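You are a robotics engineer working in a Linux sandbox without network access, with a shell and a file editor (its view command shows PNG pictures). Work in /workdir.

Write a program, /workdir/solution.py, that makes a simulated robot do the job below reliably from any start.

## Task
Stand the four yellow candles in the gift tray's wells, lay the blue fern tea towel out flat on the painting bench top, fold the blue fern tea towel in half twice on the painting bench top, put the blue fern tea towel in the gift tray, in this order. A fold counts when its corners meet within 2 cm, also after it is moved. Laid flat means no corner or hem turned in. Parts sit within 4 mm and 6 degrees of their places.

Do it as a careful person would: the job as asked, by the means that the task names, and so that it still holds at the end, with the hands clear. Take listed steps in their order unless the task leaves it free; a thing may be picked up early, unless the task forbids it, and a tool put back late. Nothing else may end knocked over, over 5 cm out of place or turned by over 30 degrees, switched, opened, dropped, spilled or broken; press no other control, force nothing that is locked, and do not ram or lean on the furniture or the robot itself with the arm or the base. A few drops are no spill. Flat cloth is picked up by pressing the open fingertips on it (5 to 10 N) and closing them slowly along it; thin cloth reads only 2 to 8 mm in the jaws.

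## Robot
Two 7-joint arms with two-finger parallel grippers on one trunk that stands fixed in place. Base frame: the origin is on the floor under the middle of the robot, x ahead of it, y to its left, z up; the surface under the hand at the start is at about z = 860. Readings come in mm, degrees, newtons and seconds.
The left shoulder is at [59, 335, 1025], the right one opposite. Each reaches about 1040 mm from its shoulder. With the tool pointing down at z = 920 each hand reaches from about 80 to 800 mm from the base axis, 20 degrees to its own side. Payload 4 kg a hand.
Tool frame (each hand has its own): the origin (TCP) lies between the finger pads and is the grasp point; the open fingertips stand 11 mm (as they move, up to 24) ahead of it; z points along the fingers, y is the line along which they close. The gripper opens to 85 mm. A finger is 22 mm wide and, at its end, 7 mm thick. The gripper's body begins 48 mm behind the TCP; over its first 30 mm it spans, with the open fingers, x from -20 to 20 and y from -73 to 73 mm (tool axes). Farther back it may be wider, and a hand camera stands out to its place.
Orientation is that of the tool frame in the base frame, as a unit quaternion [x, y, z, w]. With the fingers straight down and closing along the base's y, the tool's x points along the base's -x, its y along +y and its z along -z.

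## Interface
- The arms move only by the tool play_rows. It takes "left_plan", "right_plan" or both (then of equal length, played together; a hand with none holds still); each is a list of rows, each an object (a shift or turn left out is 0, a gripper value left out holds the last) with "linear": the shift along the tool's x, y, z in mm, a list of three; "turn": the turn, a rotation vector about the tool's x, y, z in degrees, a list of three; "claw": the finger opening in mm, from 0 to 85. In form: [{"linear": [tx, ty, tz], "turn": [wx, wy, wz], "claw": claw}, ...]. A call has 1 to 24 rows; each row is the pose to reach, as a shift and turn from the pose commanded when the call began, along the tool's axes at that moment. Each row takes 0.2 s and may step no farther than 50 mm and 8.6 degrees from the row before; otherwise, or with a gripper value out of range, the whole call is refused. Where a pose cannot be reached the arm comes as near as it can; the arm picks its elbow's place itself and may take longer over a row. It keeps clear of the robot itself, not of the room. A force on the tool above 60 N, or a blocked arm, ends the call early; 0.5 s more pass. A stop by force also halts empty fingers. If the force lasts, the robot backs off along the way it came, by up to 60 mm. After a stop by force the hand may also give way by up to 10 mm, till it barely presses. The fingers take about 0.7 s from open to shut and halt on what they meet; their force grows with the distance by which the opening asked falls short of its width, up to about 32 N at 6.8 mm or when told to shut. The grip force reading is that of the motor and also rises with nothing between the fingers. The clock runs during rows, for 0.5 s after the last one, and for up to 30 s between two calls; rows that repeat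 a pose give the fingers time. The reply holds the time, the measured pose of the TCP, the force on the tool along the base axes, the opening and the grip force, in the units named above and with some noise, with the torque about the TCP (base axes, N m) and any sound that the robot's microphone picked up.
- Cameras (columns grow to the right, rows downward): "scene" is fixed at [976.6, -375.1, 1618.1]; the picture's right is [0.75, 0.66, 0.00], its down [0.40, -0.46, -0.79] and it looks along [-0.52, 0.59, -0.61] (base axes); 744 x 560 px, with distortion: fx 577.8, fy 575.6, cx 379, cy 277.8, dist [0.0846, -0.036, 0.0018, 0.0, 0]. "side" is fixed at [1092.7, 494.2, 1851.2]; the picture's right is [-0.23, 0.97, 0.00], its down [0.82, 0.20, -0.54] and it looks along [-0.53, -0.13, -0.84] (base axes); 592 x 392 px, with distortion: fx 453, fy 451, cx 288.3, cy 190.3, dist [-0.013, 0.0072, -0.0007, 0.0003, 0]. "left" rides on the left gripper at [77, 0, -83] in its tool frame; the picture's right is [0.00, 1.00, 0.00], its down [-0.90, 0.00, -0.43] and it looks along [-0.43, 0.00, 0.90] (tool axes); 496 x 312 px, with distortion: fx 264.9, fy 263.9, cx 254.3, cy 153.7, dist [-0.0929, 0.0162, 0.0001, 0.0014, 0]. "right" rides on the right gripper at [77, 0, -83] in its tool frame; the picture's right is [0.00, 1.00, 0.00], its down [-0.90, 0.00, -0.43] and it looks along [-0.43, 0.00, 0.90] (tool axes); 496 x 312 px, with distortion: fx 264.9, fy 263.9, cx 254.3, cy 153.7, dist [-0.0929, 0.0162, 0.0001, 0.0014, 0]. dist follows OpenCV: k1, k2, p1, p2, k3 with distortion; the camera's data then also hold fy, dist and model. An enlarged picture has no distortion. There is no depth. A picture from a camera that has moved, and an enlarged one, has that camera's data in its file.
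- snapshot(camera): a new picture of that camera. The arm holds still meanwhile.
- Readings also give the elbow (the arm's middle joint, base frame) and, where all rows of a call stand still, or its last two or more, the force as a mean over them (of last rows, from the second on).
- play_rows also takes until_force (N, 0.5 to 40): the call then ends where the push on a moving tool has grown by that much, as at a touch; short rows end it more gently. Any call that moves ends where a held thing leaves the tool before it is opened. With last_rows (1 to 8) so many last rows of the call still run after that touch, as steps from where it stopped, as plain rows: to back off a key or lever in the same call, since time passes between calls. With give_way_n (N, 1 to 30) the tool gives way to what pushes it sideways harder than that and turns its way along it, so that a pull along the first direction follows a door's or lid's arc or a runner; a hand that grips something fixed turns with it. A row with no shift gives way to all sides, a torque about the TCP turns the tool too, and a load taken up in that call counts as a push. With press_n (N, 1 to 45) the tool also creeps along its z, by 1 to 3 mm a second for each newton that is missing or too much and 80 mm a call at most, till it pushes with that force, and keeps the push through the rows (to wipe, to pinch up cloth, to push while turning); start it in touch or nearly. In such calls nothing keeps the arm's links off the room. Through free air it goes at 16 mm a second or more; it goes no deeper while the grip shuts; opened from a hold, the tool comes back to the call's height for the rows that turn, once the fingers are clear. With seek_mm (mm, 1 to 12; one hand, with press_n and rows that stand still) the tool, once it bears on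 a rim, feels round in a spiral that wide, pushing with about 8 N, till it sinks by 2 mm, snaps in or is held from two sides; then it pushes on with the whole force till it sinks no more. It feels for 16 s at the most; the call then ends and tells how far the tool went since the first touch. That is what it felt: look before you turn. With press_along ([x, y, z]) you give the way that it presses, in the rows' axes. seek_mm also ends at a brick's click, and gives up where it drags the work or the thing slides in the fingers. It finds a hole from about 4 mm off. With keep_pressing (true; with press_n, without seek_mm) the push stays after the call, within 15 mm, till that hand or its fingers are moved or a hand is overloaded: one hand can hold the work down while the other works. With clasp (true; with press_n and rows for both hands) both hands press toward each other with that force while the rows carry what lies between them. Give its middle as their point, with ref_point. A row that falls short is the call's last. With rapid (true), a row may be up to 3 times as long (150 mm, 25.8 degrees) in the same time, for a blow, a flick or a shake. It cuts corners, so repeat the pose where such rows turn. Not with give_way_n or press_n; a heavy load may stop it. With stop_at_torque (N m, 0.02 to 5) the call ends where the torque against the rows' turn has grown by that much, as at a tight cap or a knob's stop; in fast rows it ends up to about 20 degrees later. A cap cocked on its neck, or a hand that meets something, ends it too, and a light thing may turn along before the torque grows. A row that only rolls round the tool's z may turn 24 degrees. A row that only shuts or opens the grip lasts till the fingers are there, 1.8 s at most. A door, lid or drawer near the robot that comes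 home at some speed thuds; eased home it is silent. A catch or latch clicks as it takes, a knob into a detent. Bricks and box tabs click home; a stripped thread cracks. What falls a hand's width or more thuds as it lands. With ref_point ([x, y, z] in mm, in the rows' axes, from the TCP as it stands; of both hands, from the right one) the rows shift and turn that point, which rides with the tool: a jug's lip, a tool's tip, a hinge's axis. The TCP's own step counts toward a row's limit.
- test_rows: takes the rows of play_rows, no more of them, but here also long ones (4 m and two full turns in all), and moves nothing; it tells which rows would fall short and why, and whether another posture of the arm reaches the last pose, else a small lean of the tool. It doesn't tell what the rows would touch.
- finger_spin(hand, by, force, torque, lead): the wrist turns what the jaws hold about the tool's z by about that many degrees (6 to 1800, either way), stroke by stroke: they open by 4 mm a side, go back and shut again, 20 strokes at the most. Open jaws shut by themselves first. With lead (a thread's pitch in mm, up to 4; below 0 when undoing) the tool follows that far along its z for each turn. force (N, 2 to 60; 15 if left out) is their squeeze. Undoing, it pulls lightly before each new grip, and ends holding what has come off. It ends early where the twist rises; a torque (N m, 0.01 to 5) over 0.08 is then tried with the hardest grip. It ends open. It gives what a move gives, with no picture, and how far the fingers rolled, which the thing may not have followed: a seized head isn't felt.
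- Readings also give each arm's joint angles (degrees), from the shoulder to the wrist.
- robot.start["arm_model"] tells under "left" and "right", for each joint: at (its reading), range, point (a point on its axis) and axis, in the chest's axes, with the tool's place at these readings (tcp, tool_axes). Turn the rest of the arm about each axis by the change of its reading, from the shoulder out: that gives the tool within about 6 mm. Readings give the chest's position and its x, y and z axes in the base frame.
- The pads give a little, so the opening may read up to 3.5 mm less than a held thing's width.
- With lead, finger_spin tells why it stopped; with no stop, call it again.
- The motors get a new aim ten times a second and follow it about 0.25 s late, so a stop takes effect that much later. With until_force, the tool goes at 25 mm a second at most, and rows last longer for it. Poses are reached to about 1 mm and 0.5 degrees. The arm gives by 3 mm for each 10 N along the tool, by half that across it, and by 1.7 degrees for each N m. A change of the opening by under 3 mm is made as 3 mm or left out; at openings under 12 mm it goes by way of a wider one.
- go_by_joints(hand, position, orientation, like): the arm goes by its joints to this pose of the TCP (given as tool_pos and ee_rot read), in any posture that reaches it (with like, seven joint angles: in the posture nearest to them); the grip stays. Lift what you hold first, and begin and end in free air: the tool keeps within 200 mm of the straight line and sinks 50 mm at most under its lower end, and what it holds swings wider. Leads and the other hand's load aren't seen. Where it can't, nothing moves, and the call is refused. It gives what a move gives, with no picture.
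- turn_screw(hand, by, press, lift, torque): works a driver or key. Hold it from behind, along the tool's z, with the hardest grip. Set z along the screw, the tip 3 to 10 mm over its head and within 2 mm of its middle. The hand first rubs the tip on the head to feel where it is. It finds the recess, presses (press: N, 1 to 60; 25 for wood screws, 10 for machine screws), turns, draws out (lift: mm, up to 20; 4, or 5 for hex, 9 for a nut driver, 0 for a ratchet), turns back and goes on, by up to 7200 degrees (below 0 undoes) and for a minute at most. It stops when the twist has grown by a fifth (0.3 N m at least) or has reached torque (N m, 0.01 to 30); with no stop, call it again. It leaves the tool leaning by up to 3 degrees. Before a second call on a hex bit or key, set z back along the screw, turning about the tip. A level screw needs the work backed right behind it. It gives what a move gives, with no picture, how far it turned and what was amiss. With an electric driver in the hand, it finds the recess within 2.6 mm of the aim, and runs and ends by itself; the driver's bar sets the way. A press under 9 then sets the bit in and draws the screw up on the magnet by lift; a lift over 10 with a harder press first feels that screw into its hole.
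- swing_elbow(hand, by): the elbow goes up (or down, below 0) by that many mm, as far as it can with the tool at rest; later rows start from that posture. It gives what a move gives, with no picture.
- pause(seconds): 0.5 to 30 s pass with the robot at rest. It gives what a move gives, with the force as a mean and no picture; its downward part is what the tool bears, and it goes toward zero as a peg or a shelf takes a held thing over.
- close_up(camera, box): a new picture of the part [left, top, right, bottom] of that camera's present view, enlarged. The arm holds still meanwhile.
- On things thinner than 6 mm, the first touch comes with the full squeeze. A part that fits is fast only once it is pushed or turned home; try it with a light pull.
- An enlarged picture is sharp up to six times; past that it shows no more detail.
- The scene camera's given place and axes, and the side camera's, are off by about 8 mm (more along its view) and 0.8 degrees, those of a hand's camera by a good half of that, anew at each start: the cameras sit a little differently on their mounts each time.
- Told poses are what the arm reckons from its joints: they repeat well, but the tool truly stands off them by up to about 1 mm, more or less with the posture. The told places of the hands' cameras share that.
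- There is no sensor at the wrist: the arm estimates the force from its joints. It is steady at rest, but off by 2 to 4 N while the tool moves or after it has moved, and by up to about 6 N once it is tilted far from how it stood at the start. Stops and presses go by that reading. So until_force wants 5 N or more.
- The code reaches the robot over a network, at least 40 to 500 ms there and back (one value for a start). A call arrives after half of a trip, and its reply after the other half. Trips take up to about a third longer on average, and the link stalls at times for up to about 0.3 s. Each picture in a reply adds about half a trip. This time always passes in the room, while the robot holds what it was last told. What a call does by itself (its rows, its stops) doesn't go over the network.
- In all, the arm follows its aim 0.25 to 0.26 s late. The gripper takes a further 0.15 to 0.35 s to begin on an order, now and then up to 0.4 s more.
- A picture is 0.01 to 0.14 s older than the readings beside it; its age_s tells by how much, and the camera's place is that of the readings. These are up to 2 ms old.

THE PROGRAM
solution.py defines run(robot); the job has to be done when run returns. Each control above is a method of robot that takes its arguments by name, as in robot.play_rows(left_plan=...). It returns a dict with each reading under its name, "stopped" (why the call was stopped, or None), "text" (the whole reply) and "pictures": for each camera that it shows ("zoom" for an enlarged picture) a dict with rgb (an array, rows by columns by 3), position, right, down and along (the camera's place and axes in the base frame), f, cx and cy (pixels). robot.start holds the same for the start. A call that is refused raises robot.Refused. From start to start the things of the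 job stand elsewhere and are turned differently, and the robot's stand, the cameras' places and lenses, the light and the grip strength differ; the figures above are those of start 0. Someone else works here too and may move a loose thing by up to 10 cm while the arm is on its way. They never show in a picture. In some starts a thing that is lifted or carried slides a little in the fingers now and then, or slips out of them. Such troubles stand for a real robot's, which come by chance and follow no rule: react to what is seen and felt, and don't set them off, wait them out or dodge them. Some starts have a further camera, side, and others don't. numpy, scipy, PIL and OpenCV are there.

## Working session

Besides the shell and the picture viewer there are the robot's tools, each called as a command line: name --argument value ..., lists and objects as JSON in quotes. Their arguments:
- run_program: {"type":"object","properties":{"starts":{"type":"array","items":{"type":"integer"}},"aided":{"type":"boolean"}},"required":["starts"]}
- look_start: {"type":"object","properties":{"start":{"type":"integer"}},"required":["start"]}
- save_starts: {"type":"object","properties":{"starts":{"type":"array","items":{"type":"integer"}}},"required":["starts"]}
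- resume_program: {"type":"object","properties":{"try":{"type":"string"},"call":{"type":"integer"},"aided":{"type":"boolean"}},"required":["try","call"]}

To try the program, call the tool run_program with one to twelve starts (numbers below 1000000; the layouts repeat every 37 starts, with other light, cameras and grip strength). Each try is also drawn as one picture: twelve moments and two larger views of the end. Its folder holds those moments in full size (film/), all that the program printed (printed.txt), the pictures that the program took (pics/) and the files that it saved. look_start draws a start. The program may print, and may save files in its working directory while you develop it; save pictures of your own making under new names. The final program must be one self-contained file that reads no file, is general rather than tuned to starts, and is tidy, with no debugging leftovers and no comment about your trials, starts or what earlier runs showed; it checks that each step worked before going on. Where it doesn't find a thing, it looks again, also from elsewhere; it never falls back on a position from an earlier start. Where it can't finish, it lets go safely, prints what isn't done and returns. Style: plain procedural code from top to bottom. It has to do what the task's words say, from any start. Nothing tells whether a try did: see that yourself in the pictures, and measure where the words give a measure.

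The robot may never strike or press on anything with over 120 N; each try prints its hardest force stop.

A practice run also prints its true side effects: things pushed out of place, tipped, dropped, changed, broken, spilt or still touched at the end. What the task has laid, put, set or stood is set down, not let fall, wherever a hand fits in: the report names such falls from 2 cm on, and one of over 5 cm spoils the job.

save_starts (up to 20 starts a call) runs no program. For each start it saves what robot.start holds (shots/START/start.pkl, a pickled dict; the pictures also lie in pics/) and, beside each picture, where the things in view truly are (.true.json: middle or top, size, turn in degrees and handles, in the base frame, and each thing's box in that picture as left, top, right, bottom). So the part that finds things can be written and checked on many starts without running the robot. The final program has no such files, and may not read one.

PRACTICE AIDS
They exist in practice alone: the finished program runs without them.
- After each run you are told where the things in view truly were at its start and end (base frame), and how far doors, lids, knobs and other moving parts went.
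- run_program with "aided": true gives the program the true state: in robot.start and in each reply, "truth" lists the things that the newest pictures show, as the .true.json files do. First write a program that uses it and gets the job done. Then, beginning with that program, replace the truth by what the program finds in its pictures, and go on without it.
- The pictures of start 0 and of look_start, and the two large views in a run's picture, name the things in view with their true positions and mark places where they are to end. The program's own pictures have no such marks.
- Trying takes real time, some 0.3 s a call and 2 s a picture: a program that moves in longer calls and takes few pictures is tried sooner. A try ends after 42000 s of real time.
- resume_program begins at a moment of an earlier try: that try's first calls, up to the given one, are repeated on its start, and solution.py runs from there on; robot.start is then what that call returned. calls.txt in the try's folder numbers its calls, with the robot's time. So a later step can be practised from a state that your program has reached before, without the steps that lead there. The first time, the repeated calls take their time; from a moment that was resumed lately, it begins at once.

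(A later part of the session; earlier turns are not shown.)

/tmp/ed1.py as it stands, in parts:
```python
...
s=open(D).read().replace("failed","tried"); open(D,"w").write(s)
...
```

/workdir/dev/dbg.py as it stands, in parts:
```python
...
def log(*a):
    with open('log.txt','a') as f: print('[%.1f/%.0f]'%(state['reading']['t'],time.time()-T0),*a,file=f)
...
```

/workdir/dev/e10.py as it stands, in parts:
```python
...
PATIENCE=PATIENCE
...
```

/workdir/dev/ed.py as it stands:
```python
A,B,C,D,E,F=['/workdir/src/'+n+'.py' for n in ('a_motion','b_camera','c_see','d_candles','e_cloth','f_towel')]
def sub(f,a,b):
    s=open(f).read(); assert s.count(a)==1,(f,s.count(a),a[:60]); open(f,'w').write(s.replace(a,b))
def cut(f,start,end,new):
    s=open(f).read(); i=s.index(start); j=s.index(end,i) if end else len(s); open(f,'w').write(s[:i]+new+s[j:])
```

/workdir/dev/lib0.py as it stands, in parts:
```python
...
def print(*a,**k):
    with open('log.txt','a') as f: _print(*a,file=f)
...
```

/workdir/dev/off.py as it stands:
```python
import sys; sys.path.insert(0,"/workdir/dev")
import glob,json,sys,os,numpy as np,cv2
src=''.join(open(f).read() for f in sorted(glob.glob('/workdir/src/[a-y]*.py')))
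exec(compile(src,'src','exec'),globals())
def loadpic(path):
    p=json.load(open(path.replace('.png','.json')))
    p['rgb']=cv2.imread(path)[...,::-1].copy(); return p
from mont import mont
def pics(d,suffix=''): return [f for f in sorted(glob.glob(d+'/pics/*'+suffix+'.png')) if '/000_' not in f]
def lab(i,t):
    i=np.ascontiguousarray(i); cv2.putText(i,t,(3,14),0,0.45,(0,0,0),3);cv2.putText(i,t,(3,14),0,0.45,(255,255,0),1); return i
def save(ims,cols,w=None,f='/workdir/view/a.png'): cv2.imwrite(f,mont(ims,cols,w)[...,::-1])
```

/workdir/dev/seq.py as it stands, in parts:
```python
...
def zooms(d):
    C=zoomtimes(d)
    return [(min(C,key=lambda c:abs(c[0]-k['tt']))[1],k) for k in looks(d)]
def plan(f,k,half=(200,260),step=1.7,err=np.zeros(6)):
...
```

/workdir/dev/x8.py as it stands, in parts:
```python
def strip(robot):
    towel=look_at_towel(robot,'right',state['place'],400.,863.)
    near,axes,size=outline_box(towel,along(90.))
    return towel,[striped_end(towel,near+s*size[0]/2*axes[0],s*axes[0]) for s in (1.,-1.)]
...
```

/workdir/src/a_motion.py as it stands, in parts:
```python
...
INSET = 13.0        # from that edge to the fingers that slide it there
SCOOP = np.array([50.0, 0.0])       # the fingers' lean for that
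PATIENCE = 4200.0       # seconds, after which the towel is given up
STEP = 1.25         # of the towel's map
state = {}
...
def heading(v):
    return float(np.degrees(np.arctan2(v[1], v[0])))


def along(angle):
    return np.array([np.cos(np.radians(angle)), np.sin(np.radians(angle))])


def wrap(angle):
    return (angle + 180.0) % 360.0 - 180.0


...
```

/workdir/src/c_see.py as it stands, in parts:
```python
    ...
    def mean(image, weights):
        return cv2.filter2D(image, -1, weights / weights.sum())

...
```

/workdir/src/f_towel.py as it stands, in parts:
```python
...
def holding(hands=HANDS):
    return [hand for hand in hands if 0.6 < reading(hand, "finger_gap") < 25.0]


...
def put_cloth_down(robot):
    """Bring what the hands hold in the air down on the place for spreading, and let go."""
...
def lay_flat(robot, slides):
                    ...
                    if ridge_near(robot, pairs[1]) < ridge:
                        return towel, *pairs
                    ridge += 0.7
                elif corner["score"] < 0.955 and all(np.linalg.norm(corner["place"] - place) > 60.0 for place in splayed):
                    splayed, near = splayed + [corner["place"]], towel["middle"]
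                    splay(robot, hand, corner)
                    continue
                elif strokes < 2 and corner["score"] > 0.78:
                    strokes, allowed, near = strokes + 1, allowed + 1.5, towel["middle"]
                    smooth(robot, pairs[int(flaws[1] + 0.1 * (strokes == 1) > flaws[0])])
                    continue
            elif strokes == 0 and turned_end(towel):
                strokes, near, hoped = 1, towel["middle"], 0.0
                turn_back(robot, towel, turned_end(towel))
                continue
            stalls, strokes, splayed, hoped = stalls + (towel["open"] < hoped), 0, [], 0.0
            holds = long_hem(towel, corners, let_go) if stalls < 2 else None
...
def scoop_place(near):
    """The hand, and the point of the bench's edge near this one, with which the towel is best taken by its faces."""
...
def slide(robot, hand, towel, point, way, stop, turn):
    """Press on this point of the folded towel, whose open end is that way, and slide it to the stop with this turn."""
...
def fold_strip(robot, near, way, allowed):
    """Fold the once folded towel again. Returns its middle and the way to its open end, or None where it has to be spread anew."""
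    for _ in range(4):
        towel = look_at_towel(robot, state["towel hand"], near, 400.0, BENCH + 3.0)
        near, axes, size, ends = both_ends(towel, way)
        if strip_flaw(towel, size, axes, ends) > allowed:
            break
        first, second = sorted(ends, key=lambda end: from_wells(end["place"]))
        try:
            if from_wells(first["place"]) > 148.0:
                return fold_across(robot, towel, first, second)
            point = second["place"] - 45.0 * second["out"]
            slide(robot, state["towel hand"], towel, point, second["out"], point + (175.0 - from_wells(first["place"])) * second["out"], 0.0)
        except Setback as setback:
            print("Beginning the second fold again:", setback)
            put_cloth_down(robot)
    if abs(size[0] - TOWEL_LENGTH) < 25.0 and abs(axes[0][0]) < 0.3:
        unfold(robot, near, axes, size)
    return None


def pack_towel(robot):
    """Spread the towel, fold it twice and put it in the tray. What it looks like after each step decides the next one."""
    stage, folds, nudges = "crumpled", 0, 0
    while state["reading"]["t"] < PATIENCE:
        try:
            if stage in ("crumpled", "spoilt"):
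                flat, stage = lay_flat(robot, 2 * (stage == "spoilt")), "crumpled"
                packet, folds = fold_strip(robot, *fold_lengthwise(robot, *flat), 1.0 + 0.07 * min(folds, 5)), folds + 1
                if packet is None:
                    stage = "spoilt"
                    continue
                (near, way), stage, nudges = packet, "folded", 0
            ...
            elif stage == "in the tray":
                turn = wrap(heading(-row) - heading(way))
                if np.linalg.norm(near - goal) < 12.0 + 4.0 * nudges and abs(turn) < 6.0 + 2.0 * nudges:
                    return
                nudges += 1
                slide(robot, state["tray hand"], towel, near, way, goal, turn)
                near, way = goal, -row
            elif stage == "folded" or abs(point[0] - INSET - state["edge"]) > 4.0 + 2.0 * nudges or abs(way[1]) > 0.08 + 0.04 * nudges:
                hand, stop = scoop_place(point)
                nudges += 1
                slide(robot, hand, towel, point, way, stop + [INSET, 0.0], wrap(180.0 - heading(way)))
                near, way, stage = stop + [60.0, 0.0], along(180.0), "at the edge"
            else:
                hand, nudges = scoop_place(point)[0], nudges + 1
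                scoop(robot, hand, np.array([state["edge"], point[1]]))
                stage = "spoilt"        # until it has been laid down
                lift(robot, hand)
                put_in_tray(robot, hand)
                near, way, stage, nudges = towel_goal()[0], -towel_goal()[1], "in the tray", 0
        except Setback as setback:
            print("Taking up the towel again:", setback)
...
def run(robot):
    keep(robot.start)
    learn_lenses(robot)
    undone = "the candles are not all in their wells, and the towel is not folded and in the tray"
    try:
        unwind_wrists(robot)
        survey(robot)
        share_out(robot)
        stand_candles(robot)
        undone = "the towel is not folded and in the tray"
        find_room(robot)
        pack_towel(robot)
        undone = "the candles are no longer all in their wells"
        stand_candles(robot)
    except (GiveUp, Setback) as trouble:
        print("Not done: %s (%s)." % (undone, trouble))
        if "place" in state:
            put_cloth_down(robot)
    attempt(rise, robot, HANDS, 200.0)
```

View /workdir/view/a.png

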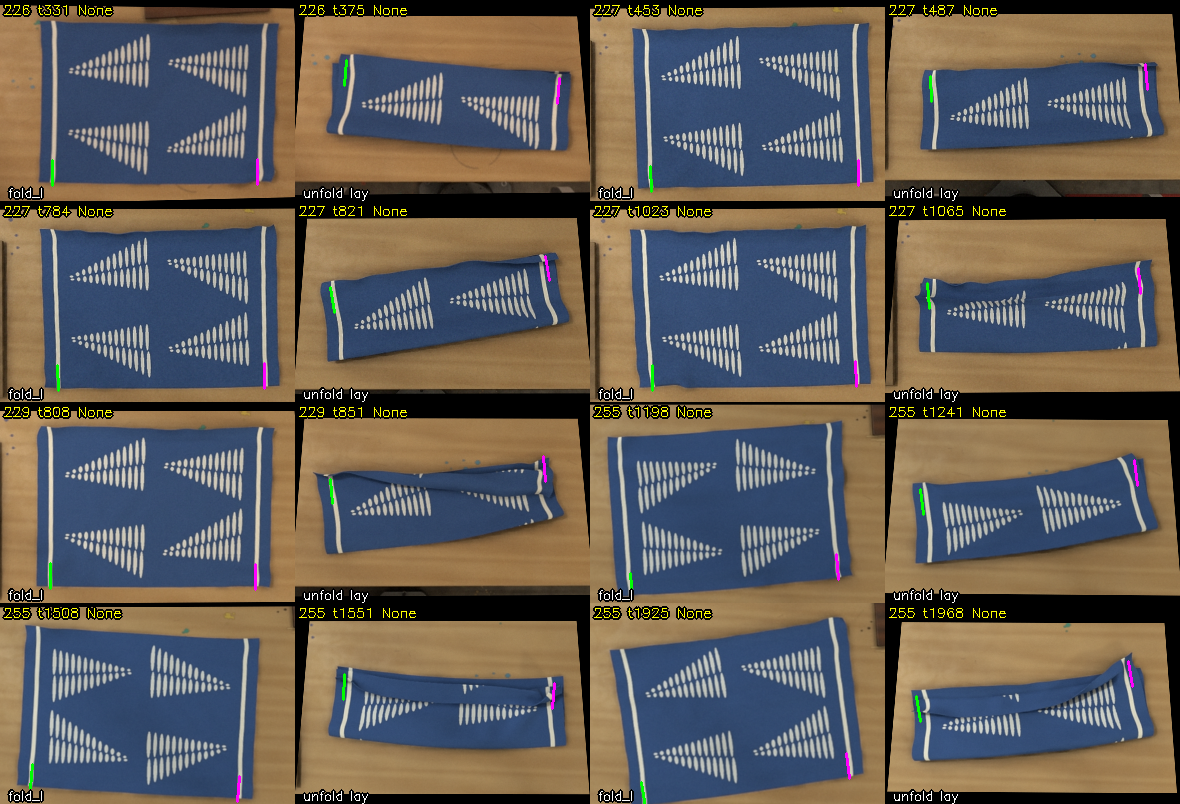

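```bash
cd /workdir; cat > dev/k29.py <<'EOF'
import sys,re,numpy as np
R=[]
for d in sys.argv[1:]:
    L=open(d+'/log.txt').read().split('\n')
    for i,l in enumerate(L):
        if 'DO fold_lengthwise' not in l: continue
        blk='\n'.join(L[i:i+22]); m=re.search(r'strip_flaw -> ([\d.]+)',blk); s=re.search(r'shut l z(\d+) gap ([\d.]+) gf (\d+) F\S+ \S+ (\d+)\] r z(\d+) gap ([\d.]+) gf (\d+)',blk); t=re.search(r'draw_taut -> ([\d.]+)',blk)
        p=np.array(re.findall(r'\(\[([-\d.]+), ([-\d.]+)\]',L[i+1]),float)
        g=re.search(r'corner_gap -> ([\d.]+)','\n'.join(L[i:i+45]))
        if m and s and t: R.append((float(m.group(1)),d[5:8]+'/'+d.split('start')[1],'gaps %s/%s %s/%s'%(s.group(2),s.group(3),s.group(6),s.group(7)),'pinch w %.0f taut %+.0f'%(np.linalg.norm(p[0]-p[1]),float(t.group(1))+5-np.linalg.norm(p[0]-p[1])),'x %.0f'%p[:,0].mean(),'turn %.0f'%np.degrees(np.arctan2(p[0,0]-p[1,0],p[0,1]-p[1,1])),g.group(1) if g and 'unfold' not in '\n'.join(L[i:i+45]) else '-'))
for r in sorted(R): print(*r)
EOF
python3 dev/k29.py runs/068_start* runs/073_start*
```

```text
0.28 068/161 gaps 2.5/29 2.5/31 pinch w 328 taut +11 x 468 turn -4 -
0.31 073/227 gaps 2.4/42 2.4/42 pinch w 335 taut +6 x 506 turn -4 13.31
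0.32 068/161 gaps 2.5/35 2.5/35 pinch w 334 taut +11 x 449 turn -2 26.48
0.32 068/163 gaps 1.9/16 2.3/45 pinch w 325 taut +9 x 415 turn 2 -
0.37 073/236 gaps 3.3/7 2.7/9 pinch w 326 taut +11 x 464 turn 6 13.48
0.38 068/165 gaps 2.4/21 2.4/21 pinch w 327 taut +7 x 426 turn 4 16.73
0.4 073/248 gaps 1.9/8 2.3/42 pinch w 332 taut +11 x 353 turn 0 11.75
0.41 068/156 gaps 11.2/24 2.5/24 pinch w 330 taut +14 x 522 turn -7 14.38
0.41 068/167 gaps 2.4/34 2.4/33 pinch w 327 taut +8 x 501 turn -1 12.24
0.42 073/231 gaps 2.3/27 2.3/29 pinch w 331 taut +8 x 454 turn -0 9.64
0.43 073/255 gaps 2.5/43 2.5/43 pinch w 327 taut +10 x 470 turn 10 25.82
0.45 068/182 gaps 2.4/38 2.4/38 pinch w 328 taut +10 x 454 turn -1 82.15
0.46 068/179 gaps 2.4/35 2.4/33 pinch w 328 taut +11 x 361 turn 3 20.80
0.47 073/225 gaps 2.4/40 2.8/6 pinch w 330 taut +19 x 455 turn -0 13.02
0.48 068/163 gaps 1.5/45 2.7/14 pinch w 329 taut +8 x 410 turn 8 17.20
0.48 073/225 gaps 2.4/42 2.4/42 pinch w 336 taut +9 x 464 turn 4 21.48
0.49 073/255 gaps 1.5/43 2.0/16 pinch w 332 taut +9 x 467 turn 5 39.64
0.5 073/234 gaps 2.4/40 3.1/8 pinch w 328 taut +25 x 355 turn 1 12.48
0.54 068/159 gaps 3.9/10 2.3/40 pinch w 328 taut +11 x 413 turn -1 12.38
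0.57 073/222 gaps 2.0/4 2.3/38 pinch w 332 taut +20 x 347 turn 0 14.04
0.58 073/226 gaps 2.9/10 2.3/42 pinch w 330 taut +8 x 408 turn -2 12.23
0.58 073/229 gaps 2.3/39 2.3/42 pinch w 326 taut +4 x 505 turn 0 9.71
0.61 068/179 gaps 2.7/16 2.4/34 pinch w 334 taut +10 x 364 turn -1 11.74
0.63 068/154 gaps 2.8/9 3.2/10 pinch w 328 taut +11 x 414 turn -7 19.42
0.63 073/255 gaps 2.5/43 5.5/7 pinch w 332 taut +13 x 459 turn -1 11.49
0.64 068/150 gaps 2.8/7 2.4/44 pinch w 328 taut +11 x 404 turn 1 12.84
0.66 073/229 gaps 3.1/8 2.9/10 pinch w 330 taut +8 x 493 turn -3 11.55
0.67 068/161 gaps 2.5/35 2.5/36 pinch w 331 taut +6 x 448 turn -2 -
0.67 068/165 gaps 2.1/21 2.4/21 pinch w 323 taut +14 x 408 turn -5 29.25
0.7 073/231 gaps 1.9/29 2.3/29 pinch w 326 taut +14 x 451 turn -0 42.89
0.73 068/163 gaps 2.3/45 2.3/45 pinch w 333 taut +10 x 400 turn -1 30.25
0.73 068/175 gaps 2.4/30 2.4/31 pinch w 328 taut +9 x 506 turn 6 11.68
0.73 068/182 gaps 1.7/38 2.0/13 pinch w 333 taut +16 x 473 turn 6 13.47
0.73 073/223 gaps 2.3/33 2.3/33 pinch w 332 taut +6 x 400 turn 5 16.10
0.74 068/170 gaps 2.3/45 2.3/44 pinch w 327 taut +10 x 503 turn -0 16.13
0.84 073/223 gaps 2.9/32 2.3/33 pinch w 329 taut +9 x 391 turn 2 28.12
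0.86 068/165 gaps 2.4/21 3.1/9 pinch w 323 taut +9 x 402 turn -0 11.15
0.87 068/154 gaps 2.4/34 2.8/10 pinch w 329 taut +7 x 404 turn -1 13.65
0.89 073/232 gaps 2.8/25 2.4/25 pinch w 328 taut +10 x 397 turn -2 10.75
0.96 068/161 gaps 3.1/10 1.9/35 pinch w 328 taut +10 x 468 turn -3 16.16
1.08 073/226 gaps 2.9/6 3.2/12 pinch w 328 taut +19 x 404 turn -0 -
1.13 073/227 gaps 2.4/42 2.4/42 pinch w 332 taut +6 x 501 turn -2 -
1.31 068/161 gaps 4.0/9 3.1/6 pinch w 329 taut +5 x 458 turn 1 -
1.37 073/227 gaps 3.1/42 3.6/6 pinch w 326 taut +11 x 503 turn -1 -
1.38 073/255 gaps 3.2/9 2.0/43 pinch w 330 taut +9 x 472 turn -5 -
1.4 073/227 gaps 2.4/41 2.4/41 pinch w 331 taut +9 x 499 turn -1 -
1.8 073/255 gaps 3.2/15 2.5/43 pinch w 332 taut +4 x 450 turn 3 -
2.06 073/255 gaps 2.5/43 2.8/20 pinch w 330 taut +3 x 483 turn -8 -
3.54 073/229 gaps 2.3/42 2.3/42 pinch w 328 taut +10 x 501 turn 0 -
```

```bash
cd /workdir; python3 - <<'EOF'
exec(open('/workdir/dev/seq.py').read().split("if __name__")[0])
rows=[]
for n,ts in ((223,(890,1010)),(227,(1340,1420)),(229,(430,470)),(229,(1225,1360))):
    Z=zooms('runs/073_start%d'%n)
    rows+=[plan(f,k,step=1.2,half=(125,210) if k['level']==863 else (125,140)) for f,k in Z if ts[0]<k['tt']<ts[1]]
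print(len(rows)); save(rows,4)
EOF
grep -A14 "^\[90[0-9]" runs/073_start223/log.txt | cut -c1-170 | head -30; sed -n '/^\[44[0-9]/,/^\[47[0-9]/p' runs/073_start229/log.txt | cut -c1-170 | head -30
```

```text
13
[900.6/2944] SEE area 0.496 right [0.1, -3.2, -1.2, -0.1, 0.2, 0.1] level 863.0
[900.6/2944] outline_box -> ([474.5, -425.5],[[0.09, 1.0], [1.0, -0.09]],[387.3, 129.5])
[900.6/2944] striped_end -> {place:[492.5, -237.9],out:[0.13, 0.99],bend:5.38,span:125.74,hem:19.68}
[900.6/2944] striped_end -> {place:[460.3, -612.1],out:[-0.03, -1.0],bend:6.13,span:126.50,hem:20.37}
[900.6/2944] strip_flaw -> 0.73
[900.6/2944] DO fold_across
[900.6/2944] pinch {right:([490.8, -251.8],-7.21)}
[908.6/2967]   shut r z2 gap 3.5 gf 33 F[3, 0, 8]
[908.6/2967] PRINT Beginning the second fold again: the pleat does not hold both layers
[914.7/2986] SEE area 0.482 right [0.1, -3.2, -1.2, -0.1, 0.2, 0.1] level 863.0
[914.7/2986] outline_box -> ([476.5, -409.8],[[0.1, 1.0], [1.0, -0.1]],[380.7, 128.3])
[914.7/2986] striped_end -> {place:[494.2, -230.8],out:[0.07, 1.0],bend:6.48,span:118.90,hem:13.99}
[914.7/2986] striped_end -> {place:[459.5, -593.6],out:[-0.06, -1.0],bend:5.87,span:126.92,hem:20.49}
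[914.7/2986] strip_flaw -> 0.84
[914.7/2986] DO fold_across
[914.7/2986] pinch {right:([493.2, -244.7],-3.91)}
[923.1/3006]   shut r z2 gap 4.3 gf 33 F[3, 0, 10]
[943.4/3097] SEE area 0.258 right [0.1, -3.2, -1.2, -0.1, 0.2, 0.1] level 865.0
[943.4/3097] outline_box -> ([469.5, -495.4],[[-0.09, -1.0], [-1.0, 0.09]],[190.7, 131.7])
[943.4/3097] striped_end -> {place:[460.9, -588.0],out:[-0.06, -1.0],bend:5.36,span:130.52,hem:26.95}
[943.4/3097] corner_gap -> 16.10
[943.4/3097] scoop_place -> (right,[346.8, -596.8])
[943.4/3097] DO slide
```

View /workdir/view/a.png

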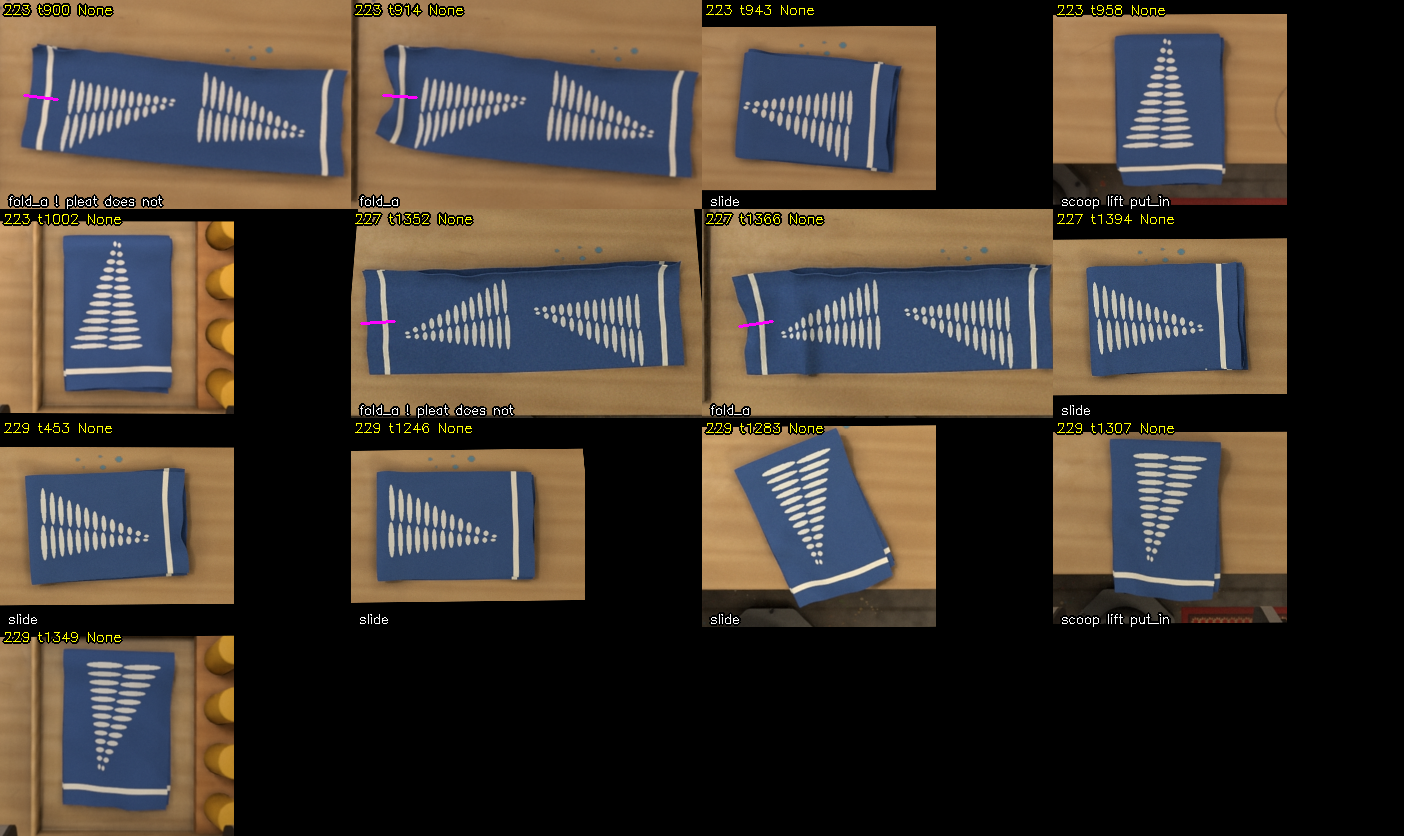

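```bash
cd /workdir; python3 - <<'EOF'
exec(open('/workdir/dev/ed.py').read())
sub(F,'''            print("Beginning the second fold again:", setback)
            put_cloth_down(robot)
''','''            print("Beginning the second fold again:", setback)
            allowed *= not holding()        # a pleat that was let go has shifted the layers, and the fold would hide that
            put_cloth_down(robot)
''')
exec(open('/workdir/dev/seq.py').read().split("if __name__")[0])
rows=[]
for d in sorted(glob.glob('runs/073_start*')):
    Z=zooms(d)
    for i,(f,k) in enumerate(Z[:-1]):
        if k['level']==865 and Z[i+1][1]['level']==862: rows+=[plan(*Z[j],step=1.3,half=(130,215)) for j in (i-1,i)]
print(len(rows)); save(rows,4)
EOF
grep -B8 -A8 "does not go into" runs/073_start2{25,55}/log.txt | cut -c1-190 | sed 's#runs/073_start##; s#/log.txt##'; grep -B8 -A3 "corner_gap -> 161" runs/073_start229/log.txt | cut -c1-200
```

```text
12
225-[23.3/60] mounting_error -> [-4.5, 2.9, -3.1, -0.1, -0.1, -0.4]
225-[42.7/102] mounting_error -> [-4.0, 1.8, 1.1, 0.3, -0.1, -0.2]
225-[52.7/122] find_candle -> ([576.9, -104.3, 894.0],[0.0, 0.0, 1.0])
225-[58.4/136] DO put_in_well
225-[82.9/203] find_candle -> ([718.6, -120.1, 877.5],[1.0, -0.04, -0.0])
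225-[92.4/221] DO stand_up
225-[108.7/252] find_candle -> ([715.6, -305.8, 894.0],[0.0, 0.0, 1.0])
225-[114.1/265] DO put_in_well
225:[151.1/336] PRINT Beginning a candle again: the candle does not go into its well
225-[164.2/356] find_candle -> ([483.6, -116.3, 894.0],[0.0, 0.0, 1.0])
225-[170.3/365] DO put_in_well
225-[193.6/402] find_candle -> ([423.9, -193.2, 877.5],[-0.02, -1.0, -0.0])
225-[204.4/414] DO stand_up
225-[224.0/441] find_candle -> ([630.3, -186.2, 894.0],[0.0, 0.0, 1.0])
225-[229.8/449] DO put_in_well
225-[246.3/479] find_candle -> ([717.7, -307.0, 894.0],[0.0, 0.0, 1.0])
225-[252.7/488] DO put_in_well
--
255-[40.2/94] find_candle -> ([663.1, 310.0, 894.0],[0.0, 0.0, 1.0])
255-[46.5/108] DO put_in_well
255-[61.7/150] find_candle -> ([616.0, 258.9, 894.0],[0.0, 0.0, 1.0])
255-[67.1/161] DO put_in_well
255-[101.0/249] find_candle -> ([447.2, 211.2, 877.5],[-0.05, -1.0, -0.0])
255-[111.8/271] DO stand_up
255-[128.2/300] find_candle -> ([557.9, 16.6, 894.0],[0.0, 0.0, 1.0])
255-[134.1/307] DO put_in_well
255:[181.1/377] PRINT Beginning a candle again: the candle does not go into its well
255-[196.3/398] find_candle -> ([512.0, 197.2, 877.5],[-0.09, -1.0, -0.0])
255-[206.9/410] DO stand_up
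255-[223.8/433] find_candle -> ([619.2, 145.2, 894.0],[0.0, 0.0, 1.0])
255-[228.9/440] DO put_in_well
255-[265.8/496] find_candle -> ([560.2, 13.5, 894.0],[0.0, 0.0, 1.0])
255-[271.8/504] DO put_in_well
255-[294.7/546] true []
255-[307.2/564] untwist right [54.9, 33.0, 83.8, 53.2, -21.3, 107.6, -65.4] [22.3, 20.6, 5.3, 51.9, 16.7, 105.9, -92.7]
[453.0/1294] outline_box -> ([567.5, -212.7],[[0.06, -1.0], [-1.0, -0.06]],[191.2, 131.0])
[453.0/1294] striped_end -> {place:[572.4, -306.9],out:[0.05, -1.0],bend:4.54,span:127.72,hem:22.99}
[453.0/1294] corner_gap -> 11.55
[453.0/1294] scoop_place -> (left,[450.2, -204.1])
[453.0/1294] DO slide
[490.3/1365] SEE area 0.256 right [9.2, 1.7, -2.7, 0.1, -0.4, -0.3] level 865.0
[490.3/1365] outline_box -> ([539.7, -163.6],[[-0.74, 0.67], [0.67, 0.74]],[130.4, 190.0])
[490.3/1365] striped_end -> {place:[493.9, -117.5],out:[-0.67, 0.75],bend:11.89,span:170.03,hem:31.78}
[490.3/1365] corner_gap -> 161.56
[492.7/1369] SEE area 0.259 right [9.2, 1.7, -2.7, 0.1, -0.4, -0.3] level 862.0
[492.7/1370]   seen [([522, -276], 0.99), ([428, -189], 0.98)]
[492.7/1370] outline_box -> ([539.0, -162.5],[[0.67, 0.74], [0.74, -0.67]],[190.9, 130.7])
```

View /workdir/view/a.png

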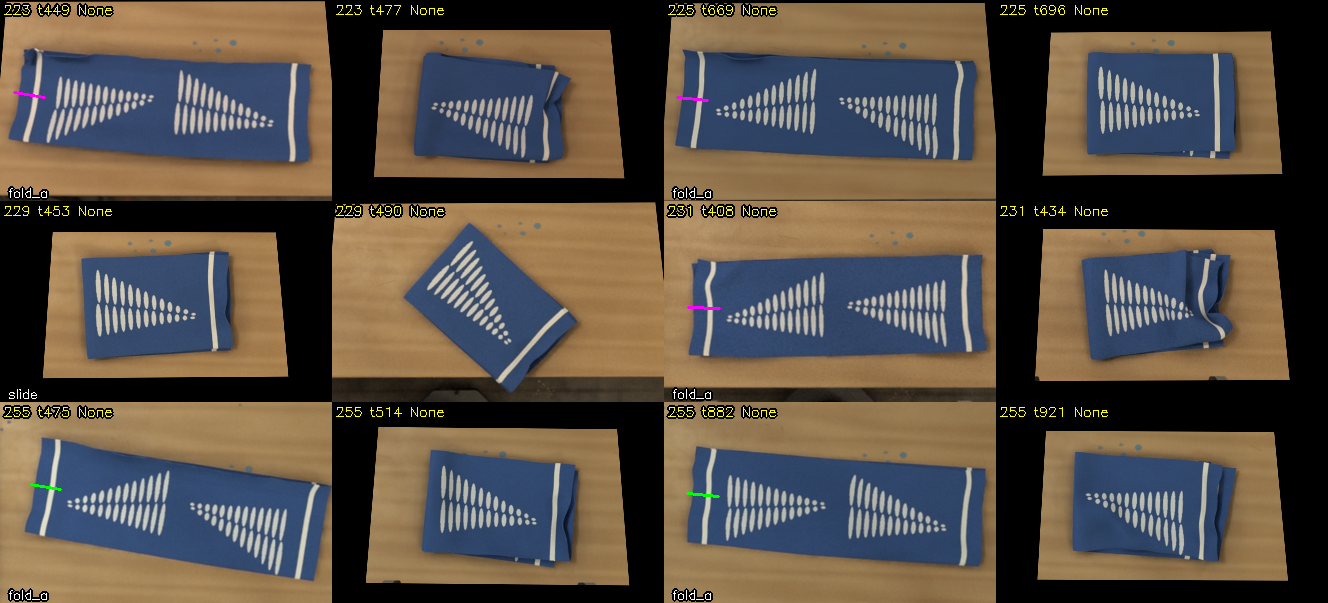

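```bash
cd /workdir; python3 - <<'EOF'
exec(open('/workdir/dev/ed.py').read())
sub(F,'''            allowed *= not holding()        # a pleat that was let go has shifted the layers, and the fold would hide that
''','''            if holding():
                allowed = 0.0       # the pleat has shifted the layers, and a fold would hide that
''')
sub(F,'''                hand, stop = scoop_place(point)
                nudges += 1
                slide(robot, hand, towel, point, way, stop + [INSET, 0.0], wrap(180.0 - heading(way)))
                near, way, stage = stop + [60.0, 0.0], along(180.0), "at the edge"
''','''                hand, stop = scoop_place(point)
                turn, nudges = wrap(180.0 - heading(way)), nudges + 1
                slide(robot, hand, towel, point, way, stop + [INSET, 0.0], turn)
                near, way, stage = stop + [60.0, 0.0], along(180.0 - turn / 4), "at the edge"       # it may lag in the turn
''')
sub(F,"strokes + 1, allowed + 1.5, towel","strokes + 1, min(allowed + 1.5, 20.0), towel")
sub(F,'''    stage, folds, nudges = "crumpled", 0, 0
    while state["reading"]["t"] < PATIENCE:''','''    stage, folds, nudges = "crumpled", 0, 0
    while state["reading"]["t"] < PATIENCE + 300.0:''')
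sub(A,"# seconds, after which the towel is given up","# seconds, after which the towel is not spread anew")
sub(F,"except (GiveUp, Setback) as trouble:","except (GiveUp, Setback, robot.Refused) as trouble:")
s=open(A).read()
open(A,'w').write('''"""Stand four candles in the gift tray's wells; spread the tea towel, fold it twice and put it in the tray.

All is found with the hand cameras. Lengths are in mm and angles in degrees, in the base frame.
"""
'''+s)
EOF
cat src/[a-y]*.py > /tmp/final.py; python3 - <<'EOF'
import ast,re
s=open('/tmp/final.py').read(); t=ast.parse(s)
names=[n.name for n in t.body if isinstance(n,(ast.FunctionDef,ast.ClassDef))]+[x.id for n in t.body if isinstance(n,ast.Assign) for tg in n.targets for x in ast.walk(tg) if isinstance(x,ast.Name)]
used=[n.id for n in ast.walk(t) if isinstance(n,ast.Name) and isinstance(n.ctx,ast.Load)]
print('unused',[n for n in names if n not in used], 'dups',[n for n in set(names) if names.count(n)>1])
for f in [n for n in ast.walk(t) if isinstance(n,ast.FunctionDef)]:
    L={n.id for n in ast.walk(f) if isinstance(n,ast.Name) and isinstance(n.ctx,ast.Load)}
    S={n.id for n in ast.walk(f) if isinstance(n,ast.Name) and isinstance(n.ctx,ast.Store)}|{a.arg for a in f.args.args}
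    if S-L-{'_'}: print(f.name,'unused locals',S-L-{'_'})
    if S&set(names): print(f.name,'shadows',S&set(names))
print('no docstring',[n.name for n in t.body if isinstance(n,ast.FunctionDef) and not ast.get_docstring(n)])
print(max(map(len,s.split('\n'))),sum(len(l)>140 for l in s.split('\n')),len(s.split('\n')))
for i,l in enumerate(s.split('\n')):
    if len(l)>140: print(i+1,len(l),l.strip()[:60])
EOF
```

```text
unused ['roll', 'run'] dups []
reachable shadows {'rise'}
yellow shadows {'blue'}
blue shadows {'blue'}
towel_map shadows {'blue'}
no docstring ['unit', 'heading', 'along', 'wrap', 'at', 'azimuth', 'swing', 'tool_axes', 'keep', 'reading', 'tool_frame', 'pose_of', 'row_to', 'leg', 'small_steps', 'roll_by', 'parked', 'other', 'grip', 'rays', 'on_plane', 'take_picture', 'snapshot', 'yellow', 'blue', 'disc', 'over_tray', 'loose_candles', 'holds_candle', 'largest', 'holding', 'check_hold', 'press_and_shut', 'run']
162 12 1717
681 142 view = look_at(robot, hand, middle + shift * across + 15.0 *
1071 147 pleats = [((1.0, 0.0), (22.0, 14.0), (0.0, 1.0), 6.0 * ("tip
1277 144 move(robot, both((-40.0, width, 280.0), (-40.0, width, 110.0
1317 147 keep(robot.play_rows(**{hand + "_plan": [{}] * 5 + [{"linear
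1331 146 rows = [row_to(hand, pose_of(hand)[0] - at(wider / 2 * inwar
1339 151 if towel["open"] < 0.82 or not 20.0 < TOWEL_LENGTH - size[0]
1475 145 return {hand: (hem.mean(0) + SIDE[hand] * half * way + offse
1508 144 end = lay_down(robot, over_arc({hand: start}, {hand: (end, h
1537 146 move(robot, {hand: [to(at(point + 0.6 * (stop - point), leve
1597 162 + [to(at(end + ahead * row, TRAY_FLOOR + height), yaw, lean 
1599 143 attempt(move, robot, {hand: [to(at(end - 32.0 * row, TRAY_FL
1640 141 slide(robot, state["towel hand"], towel, point, second["out"
```

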